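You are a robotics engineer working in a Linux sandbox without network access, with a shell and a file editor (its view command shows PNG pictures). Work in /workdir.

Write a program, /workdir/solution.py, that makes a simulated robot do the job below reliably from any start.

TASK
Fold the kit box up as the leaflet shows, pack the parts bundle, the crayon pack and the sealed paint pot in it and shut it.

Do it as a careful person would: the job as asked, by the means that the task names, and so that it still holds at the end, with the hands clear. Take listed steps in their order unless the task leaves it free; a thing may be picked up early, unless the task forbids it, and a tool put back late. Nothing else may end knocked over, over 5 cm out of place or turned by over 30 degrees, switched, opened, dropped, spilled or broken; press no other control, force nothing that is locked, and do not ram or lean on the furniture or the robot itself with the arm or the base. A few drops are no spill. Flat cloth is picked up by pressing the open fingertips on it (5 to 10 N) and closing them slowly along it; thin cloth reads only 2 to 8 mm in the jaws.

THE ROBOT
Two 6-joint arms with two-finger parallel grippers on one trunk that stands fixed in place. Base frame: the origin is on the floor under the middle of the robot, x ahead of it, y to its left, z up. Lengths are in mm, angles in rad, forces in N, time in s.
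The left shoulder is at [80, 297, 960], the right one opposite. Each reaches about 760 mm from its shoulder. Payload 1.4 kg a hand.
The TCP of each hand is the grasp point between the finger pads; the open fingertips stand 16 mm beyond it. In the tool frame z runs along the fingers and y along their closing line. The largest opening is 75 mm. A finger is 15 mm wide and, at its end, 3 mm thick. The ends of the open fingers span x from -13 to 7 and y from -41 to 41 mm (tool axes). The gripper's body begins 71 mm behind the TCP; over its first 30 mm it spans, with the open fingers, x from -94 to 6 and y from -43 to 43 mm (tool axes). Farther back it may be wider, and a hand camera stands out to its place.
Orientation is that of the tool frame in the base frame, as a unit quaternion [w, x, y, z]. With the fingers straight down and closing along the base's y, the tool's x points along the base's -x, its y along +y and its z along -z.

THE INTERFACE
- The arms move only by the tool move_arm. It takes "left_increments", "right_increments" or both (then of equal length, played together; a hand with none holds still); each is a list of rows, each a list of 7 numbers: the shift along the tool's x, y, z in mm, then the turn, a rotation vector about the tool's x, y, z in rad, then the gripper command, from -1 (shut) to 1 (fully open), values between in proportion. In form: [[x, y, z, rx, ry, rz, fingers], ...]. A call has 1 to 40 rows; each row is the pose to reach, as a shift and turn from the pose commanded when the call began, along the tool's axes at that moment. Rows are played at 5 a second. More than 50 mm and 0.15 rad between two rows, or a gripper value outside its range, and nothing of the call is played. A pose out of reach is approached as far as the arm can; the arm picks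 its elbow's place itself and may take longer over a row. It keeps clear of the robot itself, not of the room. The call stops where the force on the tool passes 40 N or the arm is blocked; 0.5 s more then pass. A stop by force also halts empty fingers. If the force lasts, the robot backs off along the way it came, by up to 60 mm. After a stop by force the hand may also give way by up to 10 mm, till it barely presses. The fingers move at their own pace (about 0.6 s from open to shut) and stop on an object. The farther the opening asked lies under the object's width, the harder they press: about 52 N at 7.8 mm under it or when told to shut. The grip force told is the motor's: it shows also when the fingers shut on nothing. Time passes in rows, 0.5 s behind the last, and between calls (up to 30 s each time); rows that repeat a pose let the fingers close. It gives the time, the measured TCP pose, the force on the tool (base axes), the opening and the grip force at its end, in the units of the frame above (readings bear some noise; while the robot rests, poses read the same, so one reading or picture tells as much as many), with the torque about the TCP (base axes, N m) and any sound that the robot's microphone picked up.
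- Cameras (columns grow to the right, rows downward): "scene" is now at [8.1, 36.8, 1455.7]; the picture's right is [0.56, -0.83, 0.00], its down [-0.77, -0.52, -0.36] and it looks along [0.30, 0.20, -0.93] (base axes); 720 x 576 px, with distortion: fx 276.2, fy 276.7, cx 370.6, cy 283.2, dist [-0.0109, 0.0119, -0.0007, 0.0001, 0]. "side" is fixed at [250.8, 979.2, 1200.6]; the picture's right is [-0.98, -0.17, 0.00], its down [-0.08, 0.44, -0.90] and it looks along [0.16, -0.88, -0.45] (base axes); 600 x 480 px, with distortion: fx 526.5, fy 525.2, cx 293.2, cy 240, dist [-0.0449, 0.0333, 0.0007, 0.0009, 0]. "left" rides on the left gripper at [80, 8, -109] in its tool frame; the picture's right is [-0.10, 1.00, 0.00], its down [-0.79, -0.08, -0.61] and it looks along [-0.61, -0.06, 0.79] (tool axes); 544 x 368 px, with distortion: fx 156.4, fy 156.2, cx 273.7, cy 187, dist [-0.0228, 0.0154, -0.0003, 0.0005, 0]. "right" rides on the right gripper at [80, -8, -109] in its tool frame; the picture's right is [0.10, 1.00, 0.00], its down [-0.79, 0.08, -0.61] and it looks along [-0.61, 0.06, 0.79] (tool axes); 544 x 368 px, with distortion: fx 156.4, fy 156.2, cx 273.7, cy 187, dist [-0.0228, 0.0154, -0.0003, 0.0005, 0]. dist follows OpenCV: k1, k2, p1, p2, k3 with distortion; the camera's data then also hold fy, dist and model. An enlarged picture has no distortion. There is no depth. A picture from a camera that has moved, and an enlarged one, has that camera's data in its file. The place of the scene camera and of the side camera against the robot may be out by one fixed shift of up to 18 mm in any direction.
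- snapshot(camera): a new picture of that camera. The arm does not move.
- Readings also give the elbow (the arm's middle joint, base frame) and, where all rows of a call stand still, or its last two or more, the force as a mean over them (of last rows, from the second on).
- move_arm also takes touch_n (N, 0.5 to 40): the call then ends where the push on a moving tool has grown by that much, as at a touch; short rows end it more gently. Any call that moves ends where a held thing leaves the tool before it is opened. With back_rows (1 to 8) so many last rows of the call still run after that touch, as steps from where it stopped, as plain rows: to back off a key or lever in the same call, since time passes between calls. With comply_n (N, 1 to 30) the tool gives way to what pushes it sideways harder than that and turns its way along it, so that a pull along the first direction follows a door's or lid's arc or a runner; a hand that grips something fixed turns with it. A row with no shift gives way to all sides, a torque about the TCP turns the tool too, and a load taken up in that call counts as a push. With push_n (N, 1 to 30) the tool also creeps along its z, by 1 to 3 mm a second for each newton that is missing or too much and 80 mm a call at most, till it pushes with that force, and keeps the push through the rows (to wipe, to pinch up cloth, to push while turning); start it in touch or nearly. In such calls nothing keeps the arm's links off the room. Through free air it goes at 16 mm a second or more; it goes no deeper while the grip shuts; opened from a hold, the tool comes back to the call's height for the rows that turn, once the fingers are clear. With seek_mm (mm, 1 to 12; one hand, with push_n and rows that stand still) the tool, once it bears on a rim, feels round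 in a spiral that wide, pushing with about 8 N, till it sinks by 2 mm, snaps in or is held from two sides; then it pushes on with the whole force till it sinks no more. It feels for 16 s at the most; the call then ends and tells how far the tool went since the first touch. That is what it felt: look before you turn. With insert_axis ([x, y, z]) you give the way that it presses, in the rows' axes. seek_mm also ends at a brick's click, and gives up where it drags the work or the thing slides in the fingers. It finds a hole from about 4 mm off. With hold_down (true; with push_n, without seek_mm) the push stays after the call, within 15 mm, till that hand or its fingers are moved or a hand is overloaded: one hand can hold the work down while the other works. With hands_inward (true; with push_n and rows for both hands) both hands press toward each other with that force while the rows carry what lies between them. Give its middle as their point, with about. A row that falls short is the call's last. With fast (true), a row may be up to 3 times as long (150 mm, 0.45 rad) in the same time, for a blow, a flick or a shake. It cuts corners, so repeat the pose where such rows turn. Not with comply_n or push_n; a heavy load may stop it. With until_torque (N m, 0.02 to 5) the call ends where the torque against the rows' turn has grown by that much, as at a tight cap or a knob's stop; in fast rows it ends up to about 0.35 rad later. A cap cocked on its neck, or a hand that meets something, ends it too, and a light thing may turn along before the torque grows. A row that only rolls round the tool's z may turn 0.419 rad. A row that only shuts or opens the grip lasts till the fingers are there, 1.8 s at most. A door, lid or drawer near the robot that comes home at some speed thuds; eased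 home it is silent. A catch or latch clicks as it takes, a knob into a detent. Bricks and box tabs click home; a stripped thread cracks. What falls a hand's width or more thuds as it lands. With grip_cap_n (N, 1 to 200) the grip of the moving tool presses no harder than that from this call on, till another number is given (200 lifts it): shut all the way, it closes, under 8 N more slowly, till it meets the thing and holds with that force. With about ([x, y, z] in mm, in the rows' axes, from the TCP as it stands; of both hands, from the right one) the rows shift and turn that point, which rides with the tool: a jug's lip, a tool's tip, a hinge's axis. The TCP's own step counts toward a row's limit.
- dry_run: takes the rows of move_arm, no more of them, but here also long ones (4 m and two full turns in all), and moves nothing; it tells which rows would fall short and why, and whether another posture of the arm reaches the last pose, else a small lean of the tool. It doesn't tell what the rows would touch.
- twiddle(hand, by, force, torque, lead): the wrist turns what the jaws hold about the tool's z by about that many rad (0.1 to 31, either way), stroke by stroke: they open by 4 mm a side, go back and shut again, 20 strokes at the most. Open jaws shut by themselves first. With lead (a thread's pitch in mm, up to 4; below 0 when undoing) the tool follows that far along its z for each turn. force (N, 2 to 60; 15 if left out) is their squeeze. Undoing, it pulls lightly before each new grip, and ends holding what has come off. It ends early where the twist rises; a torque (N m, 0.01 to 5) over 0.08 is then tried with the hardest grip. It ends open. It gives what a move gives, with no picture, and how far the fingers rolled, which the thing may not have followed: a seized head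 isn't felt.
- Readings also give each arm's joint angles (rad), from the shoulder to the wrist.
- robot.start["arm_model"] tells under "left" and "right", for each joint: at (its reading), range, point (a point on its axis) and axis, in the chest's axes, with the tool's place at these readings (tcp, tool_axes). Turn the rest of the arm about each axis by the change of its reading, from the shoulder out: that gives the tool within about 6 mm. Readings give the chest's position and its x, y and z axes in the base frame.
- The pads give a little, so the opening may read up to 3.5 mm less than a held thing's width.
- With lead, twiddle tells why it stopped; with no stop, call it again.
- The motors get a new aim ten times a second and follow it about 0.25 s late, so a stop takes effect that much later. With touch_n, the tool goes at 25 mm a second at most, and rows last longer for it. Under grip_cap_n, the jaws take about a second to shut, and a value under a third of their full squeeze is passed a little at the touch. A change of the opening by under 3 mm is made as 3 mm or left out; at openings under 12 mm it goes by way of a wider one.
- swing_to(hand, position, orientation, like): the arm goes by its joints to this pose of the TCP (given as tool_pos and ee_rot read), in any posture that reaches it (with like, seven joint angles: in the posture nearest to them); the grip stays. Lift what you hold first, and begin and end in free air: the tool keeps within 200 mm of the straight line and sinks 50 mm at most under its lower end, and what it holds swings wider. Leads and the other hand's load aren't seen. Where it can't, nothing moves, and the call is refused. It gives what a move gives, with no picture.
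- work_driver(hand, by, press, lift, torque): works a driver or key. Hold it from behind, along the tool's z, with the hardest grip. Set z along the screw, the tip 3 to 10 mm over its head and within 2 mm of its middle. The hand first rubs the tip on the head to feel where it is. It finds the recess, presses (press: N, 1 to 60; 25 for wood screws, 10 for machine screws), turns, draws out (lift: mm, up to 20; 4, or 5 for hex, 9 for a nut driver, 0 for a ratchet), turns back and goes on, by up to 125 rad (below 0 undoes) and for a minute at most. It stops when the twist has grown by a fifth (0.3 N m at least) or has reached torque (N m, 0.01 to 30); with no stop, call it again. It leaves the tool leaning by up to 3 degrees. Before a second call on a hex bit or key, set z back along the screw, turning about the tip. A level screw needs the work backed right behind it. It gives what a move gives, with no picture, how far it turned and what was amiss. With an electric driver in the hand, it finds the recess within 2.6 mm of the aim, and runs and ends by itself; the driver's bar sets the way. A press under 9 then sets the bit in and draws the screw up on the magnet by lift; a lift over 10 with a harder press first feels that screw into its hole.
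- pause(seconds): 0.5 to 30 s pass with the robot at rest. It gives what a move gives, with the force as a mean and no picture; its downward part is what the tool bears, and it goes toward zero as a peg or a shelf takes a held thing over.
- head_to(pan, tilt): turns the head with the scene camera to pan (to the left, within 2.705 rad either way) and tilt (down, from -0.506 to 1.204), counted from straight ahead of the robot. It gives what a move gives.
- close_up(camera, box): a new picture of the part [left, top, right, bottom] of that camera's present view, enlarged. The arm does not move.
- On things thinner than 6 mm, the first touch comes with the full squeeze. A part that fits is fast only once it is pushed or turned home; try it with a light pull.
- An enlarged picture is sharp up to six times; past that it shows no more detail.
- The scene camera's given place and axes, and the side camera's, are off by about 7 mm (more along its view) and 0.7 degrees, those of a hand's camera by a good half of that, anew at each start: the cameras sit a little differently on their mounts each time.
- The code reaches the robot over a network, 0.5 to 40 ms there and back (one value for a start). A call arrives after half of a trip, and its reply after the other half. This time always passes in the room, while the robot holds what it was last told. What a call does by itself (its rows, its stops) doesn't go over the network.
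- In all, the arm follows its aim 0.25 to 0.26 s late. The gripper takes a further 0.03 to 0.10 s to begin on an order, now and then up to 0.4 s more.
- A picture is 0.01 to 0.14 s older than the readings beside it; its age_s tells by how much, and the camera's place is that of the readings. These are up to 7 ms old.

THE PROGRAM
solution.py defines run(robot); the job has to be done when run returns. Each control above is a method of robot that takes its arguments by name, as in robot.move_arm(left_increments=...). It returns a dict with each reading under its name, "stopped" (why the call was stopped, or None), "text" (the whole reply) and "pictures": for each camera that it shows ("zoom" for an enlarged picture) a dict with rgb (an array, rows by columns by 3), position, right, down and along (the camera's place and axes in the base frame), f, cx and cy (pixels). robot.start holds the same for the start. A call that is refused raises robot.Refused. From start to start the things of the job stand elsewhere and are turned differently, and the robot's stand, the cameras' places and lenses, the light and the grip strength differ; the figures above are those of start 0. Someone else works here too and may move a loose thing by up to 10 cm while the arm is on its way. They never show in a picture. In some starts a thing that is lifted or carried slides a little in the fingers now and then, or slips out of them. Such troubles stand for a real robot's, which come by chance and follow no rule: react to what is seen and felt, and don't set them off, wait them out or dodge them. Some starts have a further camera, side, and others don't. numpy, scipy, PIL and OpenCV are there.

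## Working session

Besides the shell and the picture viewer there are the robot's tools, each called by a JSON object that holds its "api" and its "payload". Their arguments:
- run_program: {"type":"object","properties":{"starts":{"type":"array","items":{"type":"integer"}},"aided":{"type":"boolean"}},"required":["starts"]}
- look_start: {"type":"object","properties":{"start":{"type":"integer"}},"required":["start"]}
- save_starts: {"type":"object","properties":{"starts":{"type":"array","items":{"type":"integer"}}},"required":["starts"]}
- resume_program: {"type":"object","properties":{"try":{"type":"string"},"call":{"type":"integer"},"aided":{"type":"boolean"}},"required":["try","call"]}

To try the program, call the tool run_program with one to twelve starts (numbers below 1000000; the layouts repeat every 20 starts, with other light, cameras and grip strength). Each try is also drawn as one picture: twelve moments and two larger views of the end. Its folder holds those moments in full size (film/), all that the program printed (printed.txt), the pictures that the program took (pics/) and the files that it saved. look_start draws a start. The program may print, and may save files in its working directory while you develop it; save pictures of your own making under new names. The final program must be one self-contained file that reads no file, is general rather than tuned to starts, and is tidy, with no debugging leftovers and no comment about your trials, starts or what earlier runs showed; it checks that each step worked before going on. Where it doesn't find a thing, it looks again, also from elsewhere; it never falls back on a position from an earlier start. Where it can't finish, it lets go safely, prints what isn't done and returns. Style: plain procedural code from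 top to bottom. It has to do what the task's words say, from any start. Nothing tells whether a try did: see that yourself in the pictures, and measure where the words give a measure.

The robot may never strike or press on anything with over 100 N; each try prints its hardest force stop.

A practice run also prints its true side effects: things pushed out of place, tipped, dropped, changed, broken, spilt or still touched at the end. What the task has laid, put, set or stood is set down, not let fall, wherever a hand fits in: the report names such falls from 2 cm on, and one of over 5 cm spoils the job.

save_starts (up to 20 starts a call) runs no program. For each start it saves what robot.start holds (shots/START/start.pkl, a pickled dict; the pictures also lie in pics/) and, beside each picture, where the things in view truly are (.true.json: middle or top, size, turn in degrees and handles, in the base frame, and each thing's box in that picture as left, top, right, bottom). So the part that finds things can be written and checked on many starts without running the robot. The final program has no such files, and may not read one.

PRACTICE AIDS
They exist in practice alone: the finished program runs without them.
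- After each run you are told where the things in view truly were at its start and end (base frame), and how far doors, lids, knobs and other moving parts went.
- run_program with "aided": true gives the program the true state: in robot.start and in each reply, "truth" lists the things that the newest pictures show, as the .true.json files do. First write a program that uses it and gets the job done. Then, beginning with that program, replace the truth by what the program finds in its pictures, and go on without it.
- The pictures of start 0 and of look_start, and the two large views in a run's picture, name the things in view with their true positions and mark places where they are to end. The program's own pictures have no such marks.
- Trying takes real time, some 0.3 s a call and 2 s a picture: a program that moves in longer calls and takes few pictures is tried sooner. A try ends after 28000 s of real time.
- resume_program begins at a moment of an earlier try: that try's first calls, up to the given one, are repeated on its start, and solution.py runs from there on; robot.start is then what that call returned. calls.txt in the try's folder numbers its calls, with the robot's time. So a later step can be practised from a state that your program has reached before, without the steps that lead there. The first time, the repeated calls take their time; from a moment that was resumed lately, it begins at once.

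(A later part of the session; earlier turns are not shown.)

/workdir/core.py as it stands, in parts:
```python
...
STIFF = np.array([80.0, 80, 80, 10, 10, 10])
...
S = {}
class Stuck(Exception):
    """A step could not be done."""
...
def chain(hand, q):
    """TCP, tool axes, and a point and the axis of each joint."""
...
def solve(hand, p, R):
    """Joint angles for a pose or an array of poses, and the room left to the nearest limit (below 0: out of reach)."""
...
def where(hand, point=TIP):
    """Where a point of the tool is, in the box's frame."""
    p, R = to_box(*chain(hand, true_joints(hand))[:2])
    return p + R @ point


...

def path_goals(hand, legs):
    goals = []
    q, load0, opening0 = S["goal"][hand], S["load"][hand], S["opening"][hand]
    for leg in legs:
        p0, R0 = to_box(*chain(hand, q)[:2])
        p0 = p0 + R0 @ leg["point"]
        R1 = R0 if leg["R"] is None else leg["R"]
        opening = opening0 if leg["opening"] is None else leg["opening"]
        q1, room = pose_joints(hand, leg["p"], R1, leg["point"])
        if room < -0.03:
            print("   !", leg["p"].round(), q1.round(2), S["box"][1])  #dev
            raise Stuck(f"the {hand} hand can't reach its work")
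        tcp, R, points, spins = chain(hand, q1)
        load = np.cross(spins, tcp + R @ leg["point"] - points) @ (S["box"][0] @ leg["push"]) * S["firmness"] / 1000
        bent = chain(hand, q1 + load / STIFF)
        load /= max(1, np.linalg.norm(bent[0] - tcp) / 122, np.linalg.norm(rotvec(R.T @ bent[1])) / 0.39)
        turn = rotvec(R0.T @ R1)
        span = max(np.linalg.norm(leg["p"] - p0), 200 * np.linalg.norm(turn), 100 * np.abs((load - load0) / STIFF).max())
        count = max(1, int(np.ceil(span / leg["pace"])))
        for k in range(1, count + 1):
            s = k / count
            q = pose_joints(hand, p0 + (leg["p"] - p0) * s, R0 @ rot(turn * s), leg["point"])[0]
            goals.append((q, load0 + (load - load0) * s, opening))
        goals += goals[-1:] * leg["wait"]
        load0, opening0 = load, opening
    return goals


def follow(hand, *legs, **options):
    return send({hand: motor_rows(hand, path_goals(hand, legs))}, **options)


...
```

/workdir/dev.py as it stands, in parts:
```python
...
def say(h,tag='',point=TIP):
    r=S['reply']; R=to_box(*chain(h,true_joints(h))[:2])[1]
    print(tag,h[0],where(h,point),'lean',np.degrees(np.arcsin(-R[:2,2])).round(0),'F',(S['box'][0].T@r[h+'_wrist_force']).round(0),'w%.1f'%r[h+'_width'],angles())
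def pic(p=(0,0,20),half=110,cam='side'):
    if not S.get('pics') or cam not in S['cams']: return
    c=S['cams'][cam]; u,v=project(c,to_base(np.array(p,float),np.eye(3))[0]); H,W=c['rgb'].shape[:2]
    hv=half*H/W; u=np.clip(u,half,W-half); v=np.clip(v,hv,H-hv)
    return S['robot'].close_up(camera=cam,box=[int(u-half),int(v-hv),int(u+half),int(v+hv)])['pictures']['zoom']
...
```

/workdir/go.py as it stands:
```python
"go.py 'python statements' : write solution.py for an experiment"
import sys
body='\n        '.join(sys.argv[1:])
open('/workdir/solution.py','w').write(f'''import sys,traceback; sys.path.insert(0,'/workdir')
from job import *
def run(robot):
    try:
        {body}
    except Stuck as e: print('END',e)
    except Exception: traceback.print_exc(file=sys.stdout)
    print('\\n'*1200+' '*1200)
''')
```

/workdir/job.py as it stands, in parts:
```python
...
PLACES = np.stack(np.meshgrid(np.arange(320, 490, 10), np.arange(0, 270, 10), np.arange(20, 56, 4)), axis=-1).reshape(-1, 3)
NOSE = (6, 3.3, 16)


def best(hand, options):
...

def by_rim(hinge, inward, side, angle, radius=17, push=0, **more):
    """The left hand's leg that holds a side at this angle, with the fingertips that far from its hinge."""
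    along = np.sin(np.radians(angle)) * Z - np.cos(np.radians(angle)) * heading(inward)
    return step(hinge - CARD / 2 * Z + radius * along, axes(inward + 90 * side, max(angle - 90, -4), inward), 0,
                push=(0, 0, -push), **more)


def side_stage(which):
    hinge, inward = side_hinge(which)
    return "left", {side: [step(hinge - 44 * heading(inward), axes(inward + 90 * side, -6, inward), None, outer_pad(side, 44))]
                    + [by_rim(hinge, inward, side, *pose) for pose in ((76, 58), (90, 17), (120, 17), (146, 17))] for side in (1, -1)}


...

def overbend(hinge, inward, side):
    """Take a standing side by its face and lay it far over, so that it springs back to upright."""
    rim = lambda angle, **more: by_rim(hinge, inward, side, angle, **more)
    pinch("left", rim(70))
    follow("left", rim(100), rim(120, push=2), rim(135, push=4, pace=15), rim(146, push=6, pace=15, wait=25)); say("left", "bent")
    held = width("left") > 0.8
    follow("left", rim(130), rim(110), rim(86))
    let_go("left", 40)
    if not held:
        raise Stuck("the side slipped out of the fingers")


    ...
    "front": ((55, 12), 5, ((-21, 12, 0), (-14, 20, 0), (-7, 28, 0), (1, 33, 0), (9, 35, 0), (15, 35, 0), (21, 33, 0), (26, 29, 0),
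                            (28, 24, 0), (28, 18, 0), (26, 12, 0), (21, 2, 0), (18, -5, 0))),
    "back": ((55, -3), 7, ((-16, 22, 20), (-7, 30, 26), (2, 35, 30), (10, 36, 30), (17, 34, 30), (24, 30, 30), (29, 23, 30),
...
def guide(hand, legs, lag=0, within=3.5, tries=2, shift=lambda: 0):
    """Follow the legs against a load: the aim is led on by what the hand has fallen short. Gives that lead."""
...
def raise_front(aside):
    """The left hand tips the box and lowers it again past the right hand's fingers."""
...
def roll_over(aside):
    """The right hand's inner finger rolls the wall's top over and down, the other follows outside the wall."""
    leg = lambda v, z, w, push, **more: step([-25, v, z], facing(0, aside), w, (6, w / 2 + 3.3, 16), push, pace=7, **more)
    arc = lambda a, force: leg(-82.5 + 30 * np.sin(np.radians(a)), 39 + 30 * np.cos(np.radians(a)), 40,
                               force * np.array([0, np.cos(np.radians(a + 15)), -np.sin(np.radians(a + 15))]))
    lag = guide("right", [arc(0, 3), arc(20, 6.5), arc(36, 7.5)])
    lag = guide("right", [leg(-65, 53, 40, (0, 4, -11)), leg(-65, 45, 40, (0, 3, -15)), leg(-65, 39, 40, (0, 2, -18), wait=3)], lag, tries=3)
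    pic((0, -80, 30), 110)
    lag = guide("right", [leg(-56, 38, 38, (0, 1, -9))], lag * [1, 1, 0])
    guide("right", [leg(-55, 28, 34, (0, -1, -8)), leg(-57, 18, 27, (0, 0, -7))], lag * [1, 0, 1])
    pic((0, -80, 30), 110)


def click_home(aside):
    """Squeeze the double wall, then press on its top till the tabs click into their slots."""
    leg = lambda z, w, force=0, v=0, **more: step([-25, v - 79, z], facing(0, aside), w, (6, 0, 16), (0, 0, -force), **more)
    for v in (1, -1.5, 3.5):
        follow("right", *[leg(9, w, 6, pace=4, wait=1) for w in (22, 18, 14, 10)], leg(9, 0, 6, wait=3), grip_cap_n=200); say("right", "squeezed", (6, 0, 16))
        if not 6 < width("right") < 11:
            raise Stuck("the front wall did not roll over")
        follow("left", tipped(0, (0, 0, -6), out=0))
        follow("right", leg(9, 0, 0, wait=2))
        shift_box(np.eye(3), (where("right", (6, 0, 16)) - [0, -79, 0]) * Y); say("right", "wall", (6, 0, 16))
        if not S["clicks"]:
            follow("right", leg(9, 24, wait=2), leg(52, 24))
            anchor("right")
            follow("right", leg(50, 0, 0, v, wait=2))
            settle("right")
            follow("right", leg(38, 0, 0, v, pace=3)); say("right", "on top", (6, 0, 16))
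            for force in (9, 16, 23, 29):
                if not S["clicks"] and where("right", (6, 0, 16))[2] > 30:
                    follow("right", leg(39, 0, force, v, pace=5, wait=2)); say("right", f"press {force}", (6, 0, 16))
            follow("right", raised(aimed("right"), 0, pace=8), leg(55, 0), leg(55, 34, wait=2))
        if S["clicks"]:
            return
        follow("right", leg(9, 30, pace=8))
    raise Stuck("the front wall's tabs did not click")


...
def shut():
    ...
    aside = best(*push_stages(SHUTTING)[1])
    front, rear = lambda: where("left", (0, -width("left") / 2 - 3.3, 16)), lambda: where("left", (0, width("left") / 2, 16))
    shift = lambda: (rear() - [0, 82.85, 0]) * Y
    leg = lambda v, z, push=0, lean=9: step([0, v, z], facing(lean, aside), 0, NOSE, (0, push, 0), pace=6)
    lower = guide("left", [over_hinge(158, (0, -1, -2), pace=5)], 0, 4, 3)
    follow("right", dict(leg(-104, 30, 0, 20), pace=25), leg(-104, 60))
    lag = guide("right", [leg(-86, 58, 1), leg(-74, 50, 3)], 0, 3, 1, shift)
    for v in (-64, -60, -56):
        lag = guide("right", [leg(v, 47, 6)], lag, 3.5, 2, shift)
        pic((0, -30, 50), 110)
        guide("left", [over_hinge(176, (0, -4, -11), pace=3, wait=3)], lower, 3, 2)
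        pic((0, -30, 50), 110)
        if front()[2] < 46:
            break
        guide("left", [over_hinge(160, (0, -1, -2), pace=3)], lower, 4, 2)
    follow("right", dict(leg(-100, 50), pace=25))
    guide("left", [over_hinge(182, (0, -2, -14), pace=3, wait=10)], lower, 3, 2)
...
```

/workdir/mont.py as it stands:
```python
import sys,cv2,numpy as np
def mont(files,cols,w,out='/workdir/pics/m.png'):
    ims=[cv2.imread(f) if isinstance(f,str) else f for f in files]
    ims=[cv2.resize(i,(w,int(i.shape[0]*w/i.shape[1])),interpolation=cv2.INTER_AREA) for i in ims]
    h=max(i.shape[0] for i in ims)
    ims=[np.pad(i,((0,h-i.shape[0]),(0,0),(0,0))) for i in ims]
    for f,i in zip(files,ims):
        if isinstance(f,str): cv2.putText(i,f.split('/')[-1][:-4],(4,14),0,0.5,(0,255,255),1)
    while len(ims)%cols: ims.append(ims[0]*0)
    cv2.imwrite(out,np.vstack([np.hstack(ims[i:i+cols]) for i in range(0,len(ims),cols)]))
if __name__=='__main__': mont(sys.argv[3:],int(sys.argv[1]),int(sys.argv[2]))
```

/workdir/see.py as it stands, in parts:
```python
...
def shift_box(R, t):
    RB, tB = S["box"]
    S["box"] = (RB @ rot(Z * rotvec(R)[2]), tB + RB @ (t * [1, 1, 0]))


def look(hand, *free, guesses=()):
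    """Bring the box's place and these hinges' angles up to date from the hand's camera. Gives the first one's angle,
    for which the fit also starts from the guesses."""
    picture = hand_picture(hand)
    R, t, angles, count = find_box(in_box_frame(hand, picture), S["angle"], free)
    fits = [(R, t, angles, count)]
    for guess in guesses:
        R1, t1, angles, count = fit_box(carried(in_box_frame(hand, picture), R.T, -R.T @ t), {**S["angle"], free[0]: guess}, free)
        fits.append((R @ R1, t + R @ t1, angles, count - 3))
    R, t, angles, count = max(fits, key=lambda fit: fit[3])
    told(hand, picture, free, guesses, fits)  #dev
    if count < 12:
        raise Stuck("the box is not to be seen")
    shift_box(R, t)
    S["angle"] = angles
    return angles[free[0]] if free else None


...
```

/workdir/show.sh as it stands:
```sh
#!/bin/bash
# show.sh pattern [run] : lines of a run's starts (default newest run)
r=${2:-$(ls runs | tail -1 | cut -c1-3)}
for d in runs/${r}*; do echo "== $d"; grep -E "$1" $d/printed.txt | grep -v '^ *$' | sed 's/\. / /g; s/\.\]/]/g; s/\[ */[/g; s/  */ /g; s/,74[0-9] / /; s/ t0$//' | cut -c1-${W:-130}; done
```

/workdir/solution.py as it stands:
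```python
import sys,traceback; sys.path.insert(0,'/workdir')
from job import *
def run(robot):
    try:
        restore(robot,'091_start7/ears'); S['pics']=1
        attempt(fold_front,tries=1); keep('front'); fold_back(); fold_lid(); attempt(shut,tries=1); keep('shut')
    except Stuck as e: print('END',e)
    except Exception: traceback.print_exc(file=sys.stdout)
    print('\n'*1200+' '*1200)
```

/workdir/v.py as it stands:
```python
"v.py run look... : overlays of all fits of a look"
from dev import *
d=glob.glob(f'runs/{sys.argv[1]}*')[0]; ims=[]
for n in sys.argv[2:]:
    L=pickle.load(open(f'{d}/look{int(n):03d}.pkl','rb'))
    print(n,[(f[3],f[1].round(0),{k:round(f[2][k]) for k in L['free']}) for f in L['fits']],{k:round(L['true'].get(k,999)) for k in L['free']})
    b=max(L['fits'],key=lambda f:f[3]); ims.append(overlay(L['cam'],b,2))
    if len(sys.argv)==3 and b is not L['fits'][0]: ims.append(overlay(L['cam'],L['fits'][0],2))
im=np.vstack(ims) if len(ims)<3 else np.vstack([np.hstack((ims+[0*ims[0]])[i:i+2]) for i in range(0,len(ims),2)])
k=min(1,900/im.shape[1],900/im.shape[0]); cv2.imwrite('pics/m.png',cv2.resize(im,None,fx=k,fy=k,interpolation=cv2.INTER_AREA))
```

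```bash
cd /workdir && ls runs/093*/pics | tr '\n' ' '; python3 mont.py 2 450 $(ls runs/093*/pics/*zoom*.png | head -4); sed -n '184,240p' job_v1.py; ./show.sh 'guide|upright|lower|squeez|die' 061 | head -30
```

```text
188_left.json 188_left.png 192_left.json 192_left.png 200_zoom.json 200_zoom.png 208_zoom.json 208_zoom.png 224_zoom.json 224_zoom.png 232_zoom.json 232_zoom.png def raise_front(u=-25.0):
    """The left hand tips the box and lowers it again past the right hand's fingers."""
    hand, aside = "right", front_lean()
    R = lambda lean: facing(lean, aside)
    nose = (6, 3.3, 16)
    follow("left", *[tipped(t) for t in (8, 16, 24, 32)]); say("left", "tipped")
    pic((0, -40, 60), 150)
    travel(hand, np.array([u, -150, 190.0]), R(10), 0, nose, 190)
    follow(hand, step([u, -140, 108], R(10), 0, nose), step([u, -126, 108], R(10), 0, nose)); say(hand, "beside", nose)
    pic((0, -40, 60), 150)
    keep("tipped")
    path = np.array([(32, -126, 108, 10), (24, -120, 104, 10), (16, -115, 92, 10), (8, -106, 76, 8), (0, -94, 55, 5)])
    for a, b in zip(path, path[1:]):
        rows = np.linspace(a, b, 4)[1:]
        together({"left": [tipped(t, (0, -2, 0), pace=99) for t, _, _, _ in rows],
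                  hand: [step([u, v, z], R(lean), 0, nose, (0, 2, 2), pace=99) for _, v, z, lean in rows]}); say(hand, "lower", nose)
    follow("left", tipped(0, (0, -2, -8))); say("left", "down")
    pic((0, -40, 40), 130)
    keep("raised")


def guide(hand, legs, lag, within=3.5, tries=2, shift=lambda: 0, tag="guide"):
    """Follow the legs against a load: the aim is led on by what the hand has fallen short. Gives that lead."""
    for leg in legs:
        for _ in range(tries):
            follow(hand, dict(leg, p=leg["p"] + shift() + lag))
            miss = leg["p"] + shift() - where(hand, leg["point"])
            lag = np.clip(lag + 0.8 * miss, -30, 30)
            say(hand, f"{tag} {miss.round()}", leg["point"])
            if np.linalg.norm(miss) < within:
                break
    return lag


def roll_over(u=-25.0):
    hand, aside = "right", front_lean()
    R = facing(0, aside)
    nose = lambda w: (6, w / 2 + 3.3, 16)
    leg = lambda v, z, w, push=(0, 0, 0), **more: step([u, v, z], R, w, nose(w), push, pace=7, **more)
    arc = lambda a, force: leg(-82.5 + 30 * np.sin(np.radians(a)), 39 + 30 * np.cos(np.radians(a)), 40,
                               force * np.array([0, np.cos(np.radians(a + 15)), -np.sin(np.radians(a + 15))]))
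    follow("left", tipped(0, (0, -4, -12), out=-1)); say("left", "upright")
    lag = guide(hand, [arc(0, 3), arc(20, 6.5), arc(36, 7.5)], np.zeros(3), tries=2, tag="over")
    lag = guide(hand, [leg(-65, 53, 40, (0, 4, -11)), leg(-65, 45, 40, (0, 3, -15)), leg(-65, 39, 40, (0, 2, -18), wait=3)], lag, tries=3, tag="top")
    pic((0, -80, 30), 110)
    keep("over")
    lag[2] = 0
    lag = guide(hand, [leg(-56, 38, 38, (0, 1, -9))], lag, tag="out")
    lag[1] = 0
    guide(hand, [leg(-55, 28, 34, (0, -1, -8)), leg(-57, 18, 27, (0, 0, -7)), leg(-59, 11, 22, (0, 0, -5))], lag, tag="die")
    pic((0, -80, 30), 110)
    keep("die")
    follow(hand, *[step([u, -78, 9], R, w, (6, 0, 16), (0, 0, -8), pace=4, wait=1) for w in (18, 14, 10)], grip_cap_n=200); say(hand, "closed", (6, 0, 16))
    move(hand, [u, -78, 9], R, 0, (6, 0, 16), (0, 0, -8), wait=3); say(hand, "squeeze", (6, 0, 16))
    pic((0, -80, 30), 110)


== runs/061_start18
lower r [-25.6 -119.8 104.9] lean [-11 -10] F [5 -3 0] w0.0 g42 RS=81 FW=6 WT=3 IW=2 LID=20 box 384,140,806 30 t26
lower r [-24.3 -120.9 92.2] lean [-11 -9] F [-15 -4 -1] w0.0 g43 RS=86 FW=15 WT=9 IW=7 LID=14 RW=2 box 385,138,797 29 t21
lower r [-22.4 -107.7 79.9] lean [-11 -8] F [-1 -2 0] w0.0 g42 LS=76 RS=80 LFE=75 RFE=78 FW=49 BW=1 LID=11 box 390,127,773 31 t12
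lower r [-24.6 -93 54.9] lean [-11 -6] F [-6 -3 1] w0.0 g43 RS=76 LFE=85 RFE=85 FW=76 LID=9 box 394,122,752 33 t4
upright l [94.8 49.7 10.1] lean [-1 23] F [4 -0 9] w2.3 g58 RS=92 RFE=89 FW=79 IW=5 box 396,121 34 t1
die [1 7 -8] r [-25.7 -61.8 36.1] lean [-5 1] F [-6 -1 16] w33.8 g0 LS=85 RFE=94 WT=72 IW=21
die [0 5 1] r [-25.2 -60.5 27.2] lean [-5 2] F [-3 -1 14] w33.8 g0 LS=91 LFE=94 WT=99 IW=23
die [-9 -2 18] r [-16.4 -55 -0.3] lean [-7 2] F [-3 -0 8] w27.4 g3 LFE=93 RFE=92 IW=52 box 395,122 34
die [-10 -1 16] r [-15.4 -55.7 2.1] lean [-8 2] F [15 3 1] w27.4 g4 LFE=90 RFE=91
die [-8 0 7] r [-17.3 -59.4 3.6] lean [-9 1] F [12 0 -2] w23.9 g16 WT=96 IW=59 box 394,122 34
die [-5 1 5] r [-20.2 -59.6 6 ] lean [-10 1] F [18 1 -5] w23.9 g15 box 393,119 33 t1
KEEP die call 153
squeeze r [-21.6 -82.4 1 ] lean [-11 -0] F [2 -1 3] w8.4 g58 
```

View /workdir/pics/m.png

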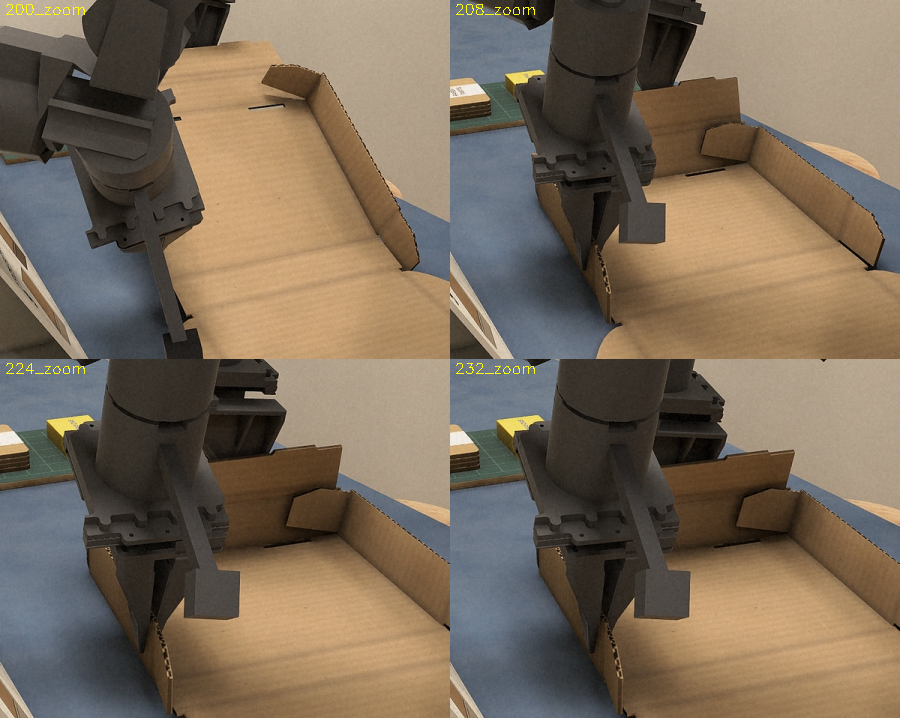

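```bash
cd /workdir && ./show.sh '^(over \[|top|out|closed|squeeze|look)' 061 | head -30; ./show.sh '.' 062 | head -24;  ./show.sh '.' 063 | head -24
```

```text
== runs/061_start18
over [1 -3 3] r [-25.6 -79.9 66.1] lean [-10 -1] F [-2 -3 -3] w39.9 g0 LFE=90 FW=90 WT=5 box 395,122 34 t2
over [1 -2 1] r [-25.6 -80.6 67.6] lean [-10 -1] F [-1 -2 -3] w39.9 g0 
over [4 0 5] r [-28.6 -72.4 61.9] lean [-9 -0] F [-13 -7 1] w39.5 g0 LFE=92 RFE=93 WT=11 IW=8 box 394,122 34 t1
over [4 1 5] r [-28.7 -73 62.6] lean [-8 -0] F [-15 -7 -1] w39.5 g0 
over [4 7 2] r [-28.7 -71.7 61.3] lean [-8 1] F [-9 -6 2] w39.5 g0 
over [3 5 2] r [-28.4 -69.7 61.5] lean [-7 1] F [-11 -7 3] w39.5 g0 RFE=99 WT=13 IW=10
top [2 0 -1] r [-27.5 -65.3 54.3] lean [-7 2] F [-4 -5 9] w39.5 g0 LFE=96 RFE=101 WT=26 IW=11 box 394,123 34
top [2 -3 0] r [-26.9 -61.6 44.6] lean [-7 2] F [-4 -3 13] w39.5 g0 LFE=102 WT=51 IW=15
top [2 -3 0] r [-27 -61.9 44.8] lean [-6 1] F [-3 -1 14] w39.9 g0 
top [2 -3 1] r [-26.9 -62 44.5] lean [-6 0] F [-8 -2 13] w39.9 g0 WT=52
top [2 -2 -3] r [-26.9 -63.4 42.1] lean [-6 -0] F [-1 -1 16] w39.9 g0 LS=78 WT=54 IW=17
top [2 -2 -1] r [-26.7 -63.1 40.2] lean [-5 -0] F [-7 -0 17] w39.9 g0 WT=57 IW=19
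out [2 5 -3] r [-26.9 -61.4 40.6] lean [-5 -0] F [-15 -4 13] w36.9 g0 LS=80 RFE=98 WT=60
out [1 5 -3] r [-26.1 -60.5 40.5] lean [-5 0] F [-4 -3 12] w36.9 g0 
closed r [-21.6 -82 1 ] lean [-11 -0] F [7 0 3] w9.9 g5 LS=88 WT=78 IW=102 box 393,118 34
squeeze r [-21.6 -82.4 1 ] lean [-11 -0] F [2 -1 3] w8.4 g58 
== runs/062_start18
clock: 249.8
left_tool_pos: [436.5, 217.0, 770.1]
left_ee_rot: [0.203, 0.467, 0.858, -0.068]
left_wrist_force: [-0.8, -0 dict_keys(['stopped', 'text', 'clock', 'left_tool_pos', 'left_ee_rot', 'left_wrist_force', 'left_mean 
open 12 r [-22.1 -82.6 8.3] lean [-10 -0] F [-7 -3 0] w12.5 g0 IW=100 box 393,118 34
open 16 r [-21.5 -83 7.6] lean [-10 -0] F [1 1 1] w15.6 g0 
open 24 r [-22.7 -82.1 7.6] lean [-10 -0] F [-5 -2 -0] w24.3 g0 
open 40 r [-22.7 -82.8 7.6] lean [-10 -0] F [-1 -2 0] w39.5 g0 WT=80 box 393,118 34
== runs/063_start18
above r [-22.8 -78.8 49.7] lean [-10 0] F [4 -1 0] w0.0 g39 IW=99 box 393,116 34
touch r [-21.8 -77.9 40.1] lean [-10 0] F [-0 0 3] w0.0 g39 WT=79
press 8 r [-29.5 -77.2 18.7] lean [-8 -0] F [2 0 3] w0.0 g38 
 SOUND ['heard: click, click'] []
press 15 r [-39.5 -72 0.5] lean [-6 -1] F [-2 0 5] w0.0 g39 box 393,115 34 t0 heard: click, click
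press 22 r [-40.1 -72.1 -0.9] lean [-6 -1] F [-2 1 12] w0.0 g39 
press 28 r [-40.4 -71.2 -2.3] lean [-6 -1] F [4 3 18] w0.0 g39 
clock: 262.0
left_tool_pos: [436.1, 214.9, 770.4]
left_ee_ro
off r [-20.2 -77.4 64.9] lean [-11 -0] F [4 1 -1] w0.0 g39 IW=98
KEEP state call 168
```

```bash
cd /workdir && python3 - <<'E'
s=open('core.py').read()
s=s.replace('''def path_goals(hand, legs):''','''def levers(hand, q, point):
    """The torque (N m) at each joint for a push of 1 N along each of the box's axes, at that point of the tool."""
    tcp, R, points, spins = chain(hand, q)
    return np.cross(spins, tcp + R @ point - points) @ S["box"][0] / 1000


def path_goals(hand, legs):''')
s=s.replace('''        tcp, R, points, spins = chain(hand, q1)
        load = np.cross(spins, tcp + R @ leg["point"] - points) @ (S["box"][0] @ leg["push"]) * S["firmness"] / 1000
        bent = chain(hand, q1 + load / STIFF)
''','''        load = levers(hand, q1, leg["point"]) @ leg["push"] * S["firmness"]
        (tcp, R), bent = chain(hand, q1)[:2], chain(hand, q1 + load / STIFF)
''')
open('core.py','w').write(s)
s=open('job.py').read()
a=s.index("def guide("); b=s.index("def raise_front(")
s=s[:a]+'''def guide(hand, legs, extra=0, within=3.5, tries=2, shift=lambda: 0):
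    """Follow the legs against a load, pushing harder where the hand falls short. Gives that extra push."""
    for leg in legs:
        for _ in range(tries):
            follow(hand, dict(leg, p=leg["p"] + shift(), push=leg["push"] + extra))
            miss, arms = leg["p"] + shift() - where(hand, leg["point"]), levers(hand, S["goal"][hand], leg["point"])
            extra = np.clip(extra + 0.8 * np.linalg.solve(arms.T / STIFF @ arms, miss / 1000), -9, 9); say(hand, f"guide {miss.round()} {extra.round()}", leg["point"])
            if np.linalg.norm(miss) < within:
                break
    return extra


'''+s[b:]
a=s.index("    lag = guide(\"right\", [arc(0, 3)"); b=s.index("def click_home(")
s=s[:a]+'''    extra = guide("right", [arc(0, 3), arc(20, 6.5)])
    extra = guide("right", [arc(36, 8), arc(48, 8)], extra, tries=5)
    extra = guide("right", [leg(-64, 52, 40, (0, 4, -11)), leg(-65, 45, 40, (0, 3, -15)), leg(-65, 39, 40, (0, 2, -18), wait=3)], extra, tries=3)
    pic((0, -80, 30), 110)
    extra = guide("right", [leg(-56, 38, 38, (0, 1, -9))], extra * [1, 1, 0])
    guide("right", [leg(-55, 28, 34, (0, -1, -8)), leg(-57, 18, 27, (0, 0, -7))], extra * [1, 0, 1])
    pic((0, -80, 30), 110)


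'''+s[b:]
s=s.replace("(28, 24, 0), (28, 18, 0), (26, 12, 0), (21, 2, 0), (18, -5, 0))),","(28, 24, 0), (27, 15, 0), (23, 6, 0), (19.5, -3, 0), (17, -11, 0))),")
s=s.replace("def overbend(hinge, inward, side):","def overbend(hinge, inward, side, most):").replace("rim(135, push=4, pace=15), rim(146, push=6, pace=15, wait=25)","rim(132, push=4, pace=15), rim(most, push=6, pace=15, wait=25)")
s=s.replace("    overbend(hinge, inward, side)\n","    overbend(hinge, inward, side, OVERBEND[which])\n").replace("(120, 17), (146, 17))]","(120, 17), (OVERBEND[which], 17))]")
s=s.replace("NOSE = (6, 3.3, 16)\n","NOSE = (6, 3.3, 16)\nOVERBEND = {\"left\": 152, \"right\": 144}\n")
s=s.replace("def by_rim(hinge, inward, side, angle, radius=17,","def by_rim(hinge, inward, side, angle, radius=19,").replace("((76, 58), (90, 17), (120, 17), (OVERBEND[which], 17))","((76, 58), (90,), (120,), (OVERBEND[which],))")
s=s.replace("lag = guide(","extra = guide(").replace("[leg(v, 47, 6)], lag,","[leg(v, 47, 6)], extra,")
open('job.py','w').write(s)
E
export OMP_NUM_THREADS=1 OPENBLAS_NUM_THREADS=1; python3 mock.py 0 2 5 7 10 12 15 16 19  2>&1 | grep -E "STUCK|  !|ok|Error" | cut -c1-200 | tr '\n' ' ' | sed 's/  */ /g'
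python3 go.py "begin(robot); attempt(calibrate); keep('cal')" "fold_tray(); fold_back(); fold_lid(); attempt(shut,tries=1); keep('shut')"
```

```text
 ok 424 s ok 421 s ok 422 s ok 416 s ok 428 s ok 420 s ok 416 s ok 412 s ok 415 s 
```

{"api": "run_program", "payload": {"starts": [0,2], "aided": true}}

```text
start 0: the program ran to its end; ended at 246 s after 128 calls; force stops 0; side effects: none; picture: runs/094_start0/film.png
truly, at the start (base frame, mm): kit box middle [360.0, 256.0, 741.0], turned 23.0 degrees; parts bundle middle [610.0, 120.0, 755.0], turned 31.0 degrees; kit box inside top [359.0, 257.0, 743.0], turned 23.0 degrees; crayon pack middle [652.0, 51.0, 755.0], turned 31.0 degrees; sealed paint pot middle [693.0, -17.0, 759.0], turned 31.0 degrees; kit box left side middle [256.0, 212.0, 741.0], turned to 0.0 degrees (shut 90.0, open 0.0); kit box left back ear middle [218.0, 304.0, 741.0], turned to 0.0 degrees (shut 90.0, open 0.0); kit box back wall middle [321.0, 348.0, 741.0], turned to -0.0 degrees (shut 90.0, open 0.0); kit box left front ear middle [295.0, 119.0, 741.0], turned to 0.0 degrees (shut 90.0, open 0.0); kit box front wall middle [398.0, 163.0, 741.0], turned to -0.0 degrees (shut 90.0, open 0.0); kit box wall top middle [407.0, 143.0, 741.0], turned to 0.0 degrees (shut 90.0, open 0.0); kit box right side middle [464.0, 299.0, 741.0], turned to 0.0 degrees (shut 90.0, open 0.0); kit box inner wall middle [415.0, 123.0, 741.0], turned to 0.0 degrees (shut 90.0, open 0.0); kit box left lid wing middle [188.0, 398.0, 741.0], turned to 0.0 degrees (shut 90.0, open 0.0); kit box lid middle [284.0, 436.0, 741.0], turned to 0.0 degrees (shut 90.0, open 0.0); kit box right back ear middle [425.0, 391.0, 741.0],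 turned to 0.0 degrees (shut 90.0, open 0.0)
truly, at the end (base frame, mm): kit box middle [344.0, 181.0, 742.0], turned 53.0 degrees; parts bundle middle [610.0, 120.0, 755.0], turned 31.0 degrees; kit box inside top [342.0, 182.0, 743.0], turned 53.0 degrees; crayon pack middle [652.0, 51.0, 755.0], turned 31.0 degrees; sealed paint pot middle [693.0, -17.0, 759.0], turned 31.0 degrees; kit box right back ear middle [324.0, 321.0, 759.0], turned to -4.5 degrees (shut 90.0, open 0.0); kit box right side middle [403.0, 260.0, 760.0], turned to 76.1 degrees (shut 90.0, open 0.0); kit box back wall middle [263.0, 241.0, 742.0], turned to -0.2 degrees (shut 90.0, open 0.0); kit box right lid wing middle [247.0, 382.0, 742.0], turned to 0.2 degrees (shut 90.0, open 0.0); kit box right front ear middle [455.0, 193.0, 765.0], turned to 79.5 degrees (shut 90.0, open 0.0); kit box lid middle [187.0, 298.0, 741.0], turned to 0.1 degrees (shut 90.0, open 0.0); kit box front wall middle [424.0, 121.0, 742.0], turned to 0.0 degrees (shut 90.0, open 0.0); kit box left back ear middle [204.0, 160.0, 759.0], turned to -9.7 degrees (shut 90.0, open 0.0); kit box left side middle [285.0, 103.0, 760.0], turned to 78.7 degrees (shut 90.0, open 0.0); kit box wall top middle [441.0, 108.0, 742.0], turned to 0.3 degrees (shut 90.0, open 0.0); kit box lid flap middle [115.0, 352.0, 741.0], turned to 0.0 degrees (shut 90.0, open 0.0)
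truly, parts that move: kit box left side turns from 90 (shut) to 0 (open) degrees: 0 at the start, 0 to 146.4 on the way, 78.7 at the end; kit box left back ear turns from 90 (shut) to 0 (open) degrees: 0 at the start, -24.5 to 0.3 on the way, -9.7 at the end; kit box back wall turns from 90 (shut) to 0 (open) degrees: -0 at the start, -0.5 to 0.3 on the way, -0.2 at the end; kit box left front ear turns from 90 (shut) to 0 (open) degrees: 0 at the start, -24.1 to 129.5 on the way, 74.8 at the end; kit box front wall turns from 90 (shut) to 0 (open) degrees: -0 at the start, -0 to 1.1 on the way, 0 at the end; kit box wall top turns from 90 (shut) to 0 (open) degrees: 0 at the start, 0 to 0.3 on the way, 0.3 at the end; kit box right side turns from 90 (shut) to 0 (open) degrees: 0 at the start, 0 to 143.6 on the way, 76.1 at the end; kit box inner wall turns from 90 (shut) to 0 (open) degrees: 0 at the start, 0 to 0 on the way, 0 at the end
 128 t 246.2 LS=79 RS=76 LFE=75 RFE=80 LBE=-10 RBE=-4 box 344,181 53
END the box is not to be seen

start 2: the program ran to its end; ended at 320 s after 183 calls; force stops 0; side effects: kit box front is still touched; kit box inner is still touched; kit box right side is still touched; picture: runs/094_start2/film.png
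truly, at the start (base frame, mm): kit box middle [422.0, 123.0, 741.0], turned 72.0 degrees; parts bundle middle [719.0, -111.0, 755.0], turned -63.0 degrees; kit box inside top [420.0, 123.0, 743.0], turned 72.0 degrees; crayon pack middle [648.0, -147.0, 755.0], turned -63.0 degrees; sealed paint pot middle [577.0, -183.0, 759.0], turned -63.0 degrees; kit box back wall middle [326.0, 155.0, 741.0], turned to -0.0 degrees (shut 90.0, open 0.0); kit box left back ear middle [292.0, 48.0, 741.0], turned to 0.0 degrees (shut 90.0, open 0.0); kit box lid middle [236.0, 185.0, 741.0], turned to 0.0 degrees (shut 90.0, open 0.0); kit box left lid wing middle [201.0, 87.0, 741.0], turned to 0.0 degrees (shut 90.0, open 0.0); kit box left side middle [386.0, 16.0, 741.0], turned to 0.0 degrees (shut 90.0, open 0.0); kit box right back ear middle [363.0, 261.0, 741.0], turned to 0.0 degrees (shut 90.0, open 0.0); kit box right lid wing middle [266.0, 283.0, 741.0], turned to 0.0 degrees (shut 90.0, open 0.0); kit box right side middle [457.0, 230.0, 741.0], turned to 0.0 degrees (shut 90.0, open 0.0); kit box lid flap middle [150.0, 213.0, 741.0], turned to 0.0 degrees (shut 90.0, open 0.0); kit box left front ear middle [482.0, -16.0, 741.0], turned to 0.0 degrees (shut 90.0, open 0.0); kit box front wall middle [517.0, 91.0, 741.0], turned to -0.0 degrees (shut 90.0, open 0.0)
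truly, at the end (base frame, mm): kit box middle [365.0, 147.0, 741.0], turned 51.0 degrees; parts bundle middle [719.0, -111.0, 755.0], turned -63.0 degrees; kit box inside top [364.0, 148.0, 743.0], turned 51.0 degrees; crayon pack middle [648.0, -147.0, 755.0], turned -63.0 degrees; sealed paint pot middle [577.0, -183.0, 759.0], turned -63.0 degrees; kit box wall top middle [426.0, 98.0, 779.0], turned to 83.5 degrees (shut 90.0, open 0.0); kit box inner wall middle [419.0, 103.0, 762.0], turned to 77.8 degrees (shut 90.0, open 0.0); kit box front wall middle [429.0, 96.0, 760.0], turned to 89.7 degrees (shut 90.0, open 0.0); kit box right back ear middle [347.0, 282.0, 760.0], turned to -1.5 degrees (shut 90.0, open 0.0); kit box left front ear middle [382.0, 42.0, 760.0], turned to 89.5 degrees (shut 90.0, open 0.0); kit box right side middle [424.0, 220.0, 760.0], turned to 91.8 degrees (shut 90.0, open 0.0); kit box right front ear middle [471.0, 153.0, 759.0], turned to 89.5 degrees (shut 90.0, open 0.0); kit box back wall middle [287.0, 209.0, 741.0], turned to 0.1 degrees (shut 90.0, open 0.0); kit box left side middle [306.0, 73.0, 760.0], turned to 88.5 degrees (shut 90.0, open 0.0); kit box right lid wing middle [276.0, 351.0, 742.0], turned to 0.8 degrees (shut 90.0, open 0.0); kit box lid middle [213.0, 269.0, 742.0], turned to -0.1 degrees (shut 90.0, open 0.0)
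truly, parts that move: kit box back wall turns from 90 (shut) to 0 (open) degrees: -0 at the start, -0.3 to 14.4 on the way, 0.1 at the end; kit box left back ear turns from 90 (shut) to 0 (open) degrees: 0 at the start, -27.8 to 0.7 on the way, -11.6 at the end; kit box lid turns from 90 (shut) to 0 (open) degrees: 0 at the start, -0.2 to 13 on the way, -0.1 at the end; kit box left lid wing turns from 90 (shut) to 0 (open) degrees: 0 at the start, 0 to 0.2 on the way, 0.2 at the end; kit box left side turns from 90 (shut) to 0 (open) degrees: 0 at the start, 0 to 147.9 on the way, 88.5 at the end; kit box right back ear turns from 90 (shut) to 0 (open) degrees: 0 at the start, -12.8 to 0.1 on the way, -1.5 at the end; kit box right lid wing turns from 90 (shut) to 0 (open) degrees: 0 at the start, 0 to 0.8 on the way, 0.8 at the end; kit box right side turns from 90 (shut) to 0 (open) degrees: 0 at the start, 0 to 141.9 on the way, 91.8 at the end
 RS=92 LFE=90 RFE=90 FW=90 WT=84 IW=78 LBE=-12 box 365,147 51
END the front wall did not roll over
```

```bash
cd /workdir && ./show.sh 'KEEP|FAIL|END|squeezed|crease 36|bent|swept|Error|SOUND'
```

```text
== runs/094_start0
KEEP cal call 36 t 63.8 box 360,256 23
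squeezed l [91 -1.8 2.6] lean [3 1] F [3 -0 22] w39.0 box 361,256 23
crease 36 l [89.7 1 1.7] lean [-35 0] F [4 -0 19] w32.4 RS=40
bent l [76.4 -0.2 12.4] lean [-54 -0] F [-1 -1 11] w2.0 RS=144 RFE=-17 RBE=-17 box 357,255 22
squeezed l [-89.7 0.3 4.2] lean [-3 0] F [-3 3 23] w42.6 box 340,182 52
crease 36 l [-92 0.5 2.7] lean [36 -0] F [-4 2 24] w33.2 LS=40
bent l [-69.5 -6.2 16.1] lean [58 -1] F [-7 2 10] w2.2 LS=146 RS=81 LFE=-24 LBE=-24 box 353,184 53 t1
KEEP sides call 101 t 194.1 LS=85 RS=80 LFE=-9 RFE=-4 LBE=-10 RBE=-4 box 342,182 53
swept l [-45.1 -90.8 5.5] lean [6 -2] F [-2 -5 15] w42.0 LS=80 LFE=130 box 341,179 53
swept l [43.3 -90.9 4 ] lean [-6 -2] F [1 -2 14] w42.8 RS=77 RFE=137 box 344,180 53
KEEP ears call 124 t 241.6 LS=79 RS=76 LFE=75 RFE=80 LBE=-10 RBE=-4 box 344,181 53
FAIL fold_front () the box is not to be seen
KEEP fail128 call 128 t 246.2 LS=79 RS=76 LFE=75 RFE=80 LBE=-10 RBE=-4 box 344,181 53
END the box is not to be seen
== runs/094_start2
KEEP cal call 43 t 70.4 box 422,123 72
squeezed l [90.1 -0.7 1.6] lean [3 0] F [1 -2 22] w40.2 box 422,124 72
crease 36 l [92.5 -0.6 1.8] lean [-36 -0] F [3 2 26] w32.5 RS=40
bent l [72.4 -3.3 16.7] lean [-52 0] F [2 5 9] w1.9 RS=142 RFE=-12 RBE=-13 box 425,120 72
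squeezed l [-91 0.6 2.5] lean [-3 0] F [-2 -1 22] w39.8 box 361,142 53
crease 36 l [-91.9 -0.1 1.2] lean [36 -0] F [-2 3 24] w29.1 box 362,143 53
FAIL fold_side left the left side did not come up
KEEP fail86 call 86 t 161.3 LS=7 RS=82 box 363,144 53
squeezed l [-89.7 3 2.9] lean [-3 -0] F [-2 -3 22] w39.7 box 362,143 53
crease 36 l [-92.5 2.6 2 ] lean [36 -1] F [-4 5 26] w32.6 LS=40
bent l [-73.6 -1.4 11.9] lean [59 -1] F [-5 4 8] w2.2 LS=148 LFE=-28 LBE=-28 box 366,148 53
KEEP sides call 118 t 219.6 LS=86 RS=81 LFE=-12 LBE=-12 box 362,148 53
swept l [-44.4 -93.8 3.4] lean [6 -1] F [-1 1 12] w42.6 LS=80 LFE=126 box 361,144 53
swept l [45.4 -90.8 2.6] lean [-6 -2] F [2 -5 13] w42.7 RS=77 RFE=138 box 364,146 53
KEEP ears call 142 t 269.3 LS=79 RS=75 LFE=72 RFE=80 LBE=-12 box 364,147 53
KEEP raised call 158 t 294.5 LS=77 RS=92 LFE=86 RFE=89 FW=78 WT=5 IW=5 LBE=-12 box 367,148 51
KEEP rolled call 182 t 315.7 LS=91 RS=92 LFE=90 RFE=90 FW=91 WT=99 IW=40 LBE=-12 box 365,147 51
squeezed r [-24.7 -76.8 13.2] lean [-34 -1] F [-3 -1 10] w15.8 LS=88 LFE=90 WT=84 IW=78
FAIL fold_front () the front wall did not roll over
KEEP fail183 call 183 t 319.5 LS=88 RS=92 LFE=90 RFE=90 FW=90 WT=84 IW=78 LBE=-12 box 365,147 51
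END the front wall did not roll over
```

```bash
cd /workdir && ./show.sh 'guide|upright|look1[4-9]' 094_start2 | cut -c1-120; ./show.sh 'look12|place' 094_start0; python3 v.py 094_start0 128
```

```text
== runs/094_start2
 look142 l [68, 61] [3 -1] -0.1 err [2 -13] RFE=73/80
 look146 l [63] [1 2] 0.6 err [4 -10] 
upright l [96.6 49.4 9.2] lean [-1 23] F [5 -0 5] w2.1 RS=92 RFE=89 WT=5 IW=5 box 367,148 51 t1
guide [-2 -5 1] [-1 -1 1] r [-22.8 -77.3 68.3] lean [-34 -1] F [-2 -2 -3] w39.8 LFE=91 FW=91 box 366,148 51 t1
guide [-2 -5 -1] [-1 -1 1] r [-23.5 -77.7 69.7] lean [-34 -1] F [4 -3 -2] w39.8 
guide [1 -2 -1] [-1 -1 0] r [-25.8 -70.2 67.9] lean [-34 -1] F [9 -7 -0] w39.7 RFE=91 WT=10 IW=8 box 364,147 50 t1
guide [1 2 -1] [-0 -1 -0] r [-25.7 -67.1 64.1] lean [-34 0] F [5 -5 7] w39.7 LFE=92 RFE=95 WT=14 IW=10 box 364,148 50
guide [1 9 0] [0 -0 -0] r [-26.5 -68.7 59 ] lean [-34 2] F [4 -5 8] w39.7 RFE=97
guide [2 8 2] [0 1 -0] r [-26.8 -68.5 56.7] lean [-34 2] F [-5 -4 10] w39.5 RFE=100
guide [2 7 2] [0 2 0] r [-26.6 -67 56.8] lean [-34 2] F [-5 -6 8] w39.5 LFE=96 RFE=108
guide [1 7 2] [0 2 1] r [-26.1 -66.9 57 ] lean [-34 2] F [-1 -7 7] w39.4 RFE=110 WT=16
guide [1 6 2] [0 3 1] r [-26.1 -66.5 57 ] lean [-34 2] F [-1 -8 7] w39.4 
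guide [3 -10 8] [-1 2 3] r [-27.7 -54.2 44.4] lean [-33 -2] F [-1 -5 9] w39.5 LFE=103 RFE=112 WT=58 IW=12
guide [2 -9 7] [-2 1 5] r [-27.3 -55.2 45.2] lean [-34 -2] F [4 -4 7] w39.7 LS=79
guide [2 -8 7] [-3 -0 7] r [-27.5 -55.6 45.3] lean [-33 -2] F [-1 -4 6] w39.7 
guide [3 -8 1] [-3 -1 7] r [-28.1 -56.7 43.7] lean [-33 -2] F [5 -2 10] w39.8 WT=59
guide [3 -7 2] [-2 -2 7] r [-28.4 -58.1 42.9] lean [-33 -1] F [3 -1 10] w39.8 RFE=109
guide [3 -6 2] [-2 -2 7] r [-28 -58.8 43 ] lean [-34 -1] F [3 -0 11] w40.0 RFE=107 WT=61
guide [5 -4 -1] [-1 -3 6] r [-29.7 -61 39.7] lean [-33 -1] F [-2 2 15] w40.2 LS=81 RFE=99 WT=64 IW=14
guide [4 -4 10] [-2 -3 8] r [-29.2 -61.1 28.9] lean [-33 -1] F [1 1 11] w40.2 LS=91 LFE=93 RFE=90 WT=99
guide [4 -3 9] [-3 -4 9] r [-29 -62.3 29.9] lean [-33 -1] F [2 2 9] w40.2 LFE=91
guide [4 6 8] [-4 -3 2] r [-29.4 -61.6 29.9] lean [-33 1] F [8 1 8] w37.4 IW=12 box 364,148 51
guide [4 4 7] [-5 -3 3] r [-28.6 -60.3 31.3] lean [-33 1] F [3 1 5] w37.3 
guide [3 6 -2] [-3 1 2] r [-27.8 -61.2 30.3] lean [-34 1] F [3 0 10] w34.2 box 364,147 51
guide [3 3 -2] [-2 1 0] r [-27.5 -58.3 30.3] lean [-34 1] F [-1 0 11] w34.2 
guide [2 -0 -12] [1 1 -5] r [-26.6 -56.8 29.6] lean [-34 0] F [-5 -1 14] w27.0 box 365,147 51
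guide [-1 -4 4] [0 1 -3] r [-24.5 -52.7 14.2] lean [-34 -0] F [2 -1 10] w27.7 IW=40
== runs/094_start0
 place [371 248 21] -0.21 -> [350 180 52] [27 74 27 75]
 place [353 173 52] 0.48 -> [350 180 52] [50 97 27 75]
 place [353 171 52] 0.48 -> [350 180 52] [50 98 27 75]
 look124 l [31, 27] [3 -4] -0.4 err [3 -15] RFE=72/80
 place [358 174 51] 0.57 -> [350 180 52] [57 96 27 75]
 look128 l [0] [1 7] 0.8 err [4 -8] 
128 [(0, array([ 1.,  7., -1.]), {})] {}
```

View /workdir/pics/m.png

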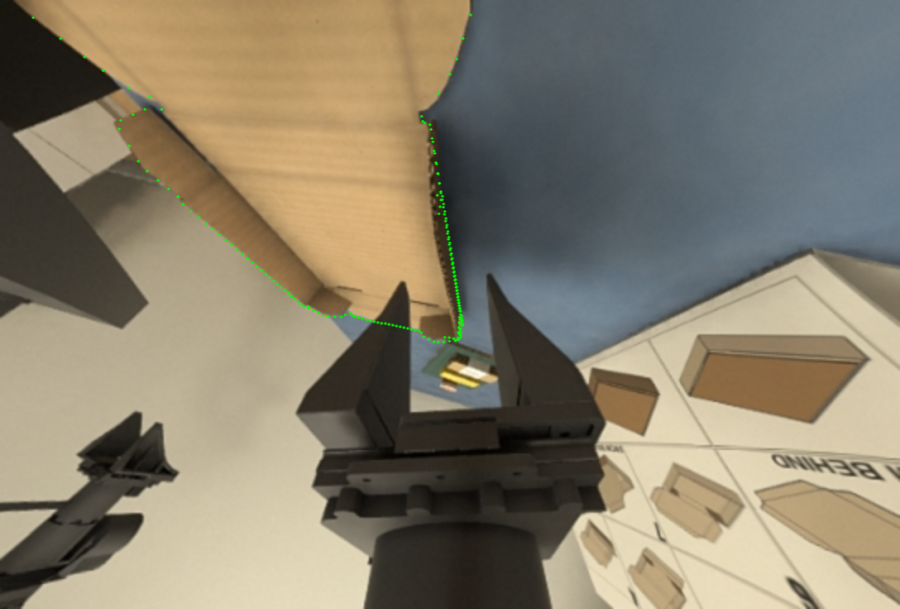

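```bash
cd /workdir && python3 - <<'E'
s=open('see.py').read()
s=s.replace('''    if count < 12:
        raise Stuck("the box is not to be seen")
    shift_box(R, t)
    S["angle"] = angles
''','''    if count >= 15:
        shift_box(R, t)
        S["angle"] = angles
    elif free:
        raise Stuck("the box is not to be seen")
''')
open('see.py','w').write(s)
s=open('job.py').read()
a=s.index("    extra = guide(\"right\", [arc(36, 8)"); b=s.index("def click_home(")
s=s[:a]+'''    extra = guide("right", [arc(36, 8), arc(48, 9), leg(-61, 55, 40, (0, 6, -9))], extra, tries=3)
    extra = guide("right", [leg(-65, 47, 40, (0, 3, -14)), leg(-65, 39, 40, (0, 2, -18), wait=3)], extra, tries=3)
    pic((0, -80, 30), 110)
    guide("right", [leg(-56, 34, 38, (0, 1, -8)), leg(-55, 26, 34, (0, -1, -8)), leg(-57, 14, 28, (0, 0, -7)), leg(-59, 4, 24, (0, 0, -4))])
    pic((0, -80, 30), 110)


'''+s[b:]
s=s.replace('''*[leg(9, w, 6, pace=4, wait=1) for w in (22, 18, 14, 10)], leg(9, 0, 6, wait=3)''','''*[leg(3, w, 3, pace=4, wait=1) for w in (22, 18, 14, 10)], leg(3, 0, 3, wait=3)''').replace("leg(9, 0, 0, wait=2)","leg(4, 0, 0, wait=2)").replace("leg(9, 24, wait=2)","leg(4, 24, wait=2)").replace("leg(9, 30, pace=8)","leg(4, 30, pace=8)")
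open('job.py','w').write(s)
E
python3 go.py "restore(robot,'094_start2/raised'); aside=best(*front_stages()[1]); S['pics']=0" "roll_over(aside); keep('rolled'); click_home(aside); keep('clicked')"
```

```text
(no output)
```

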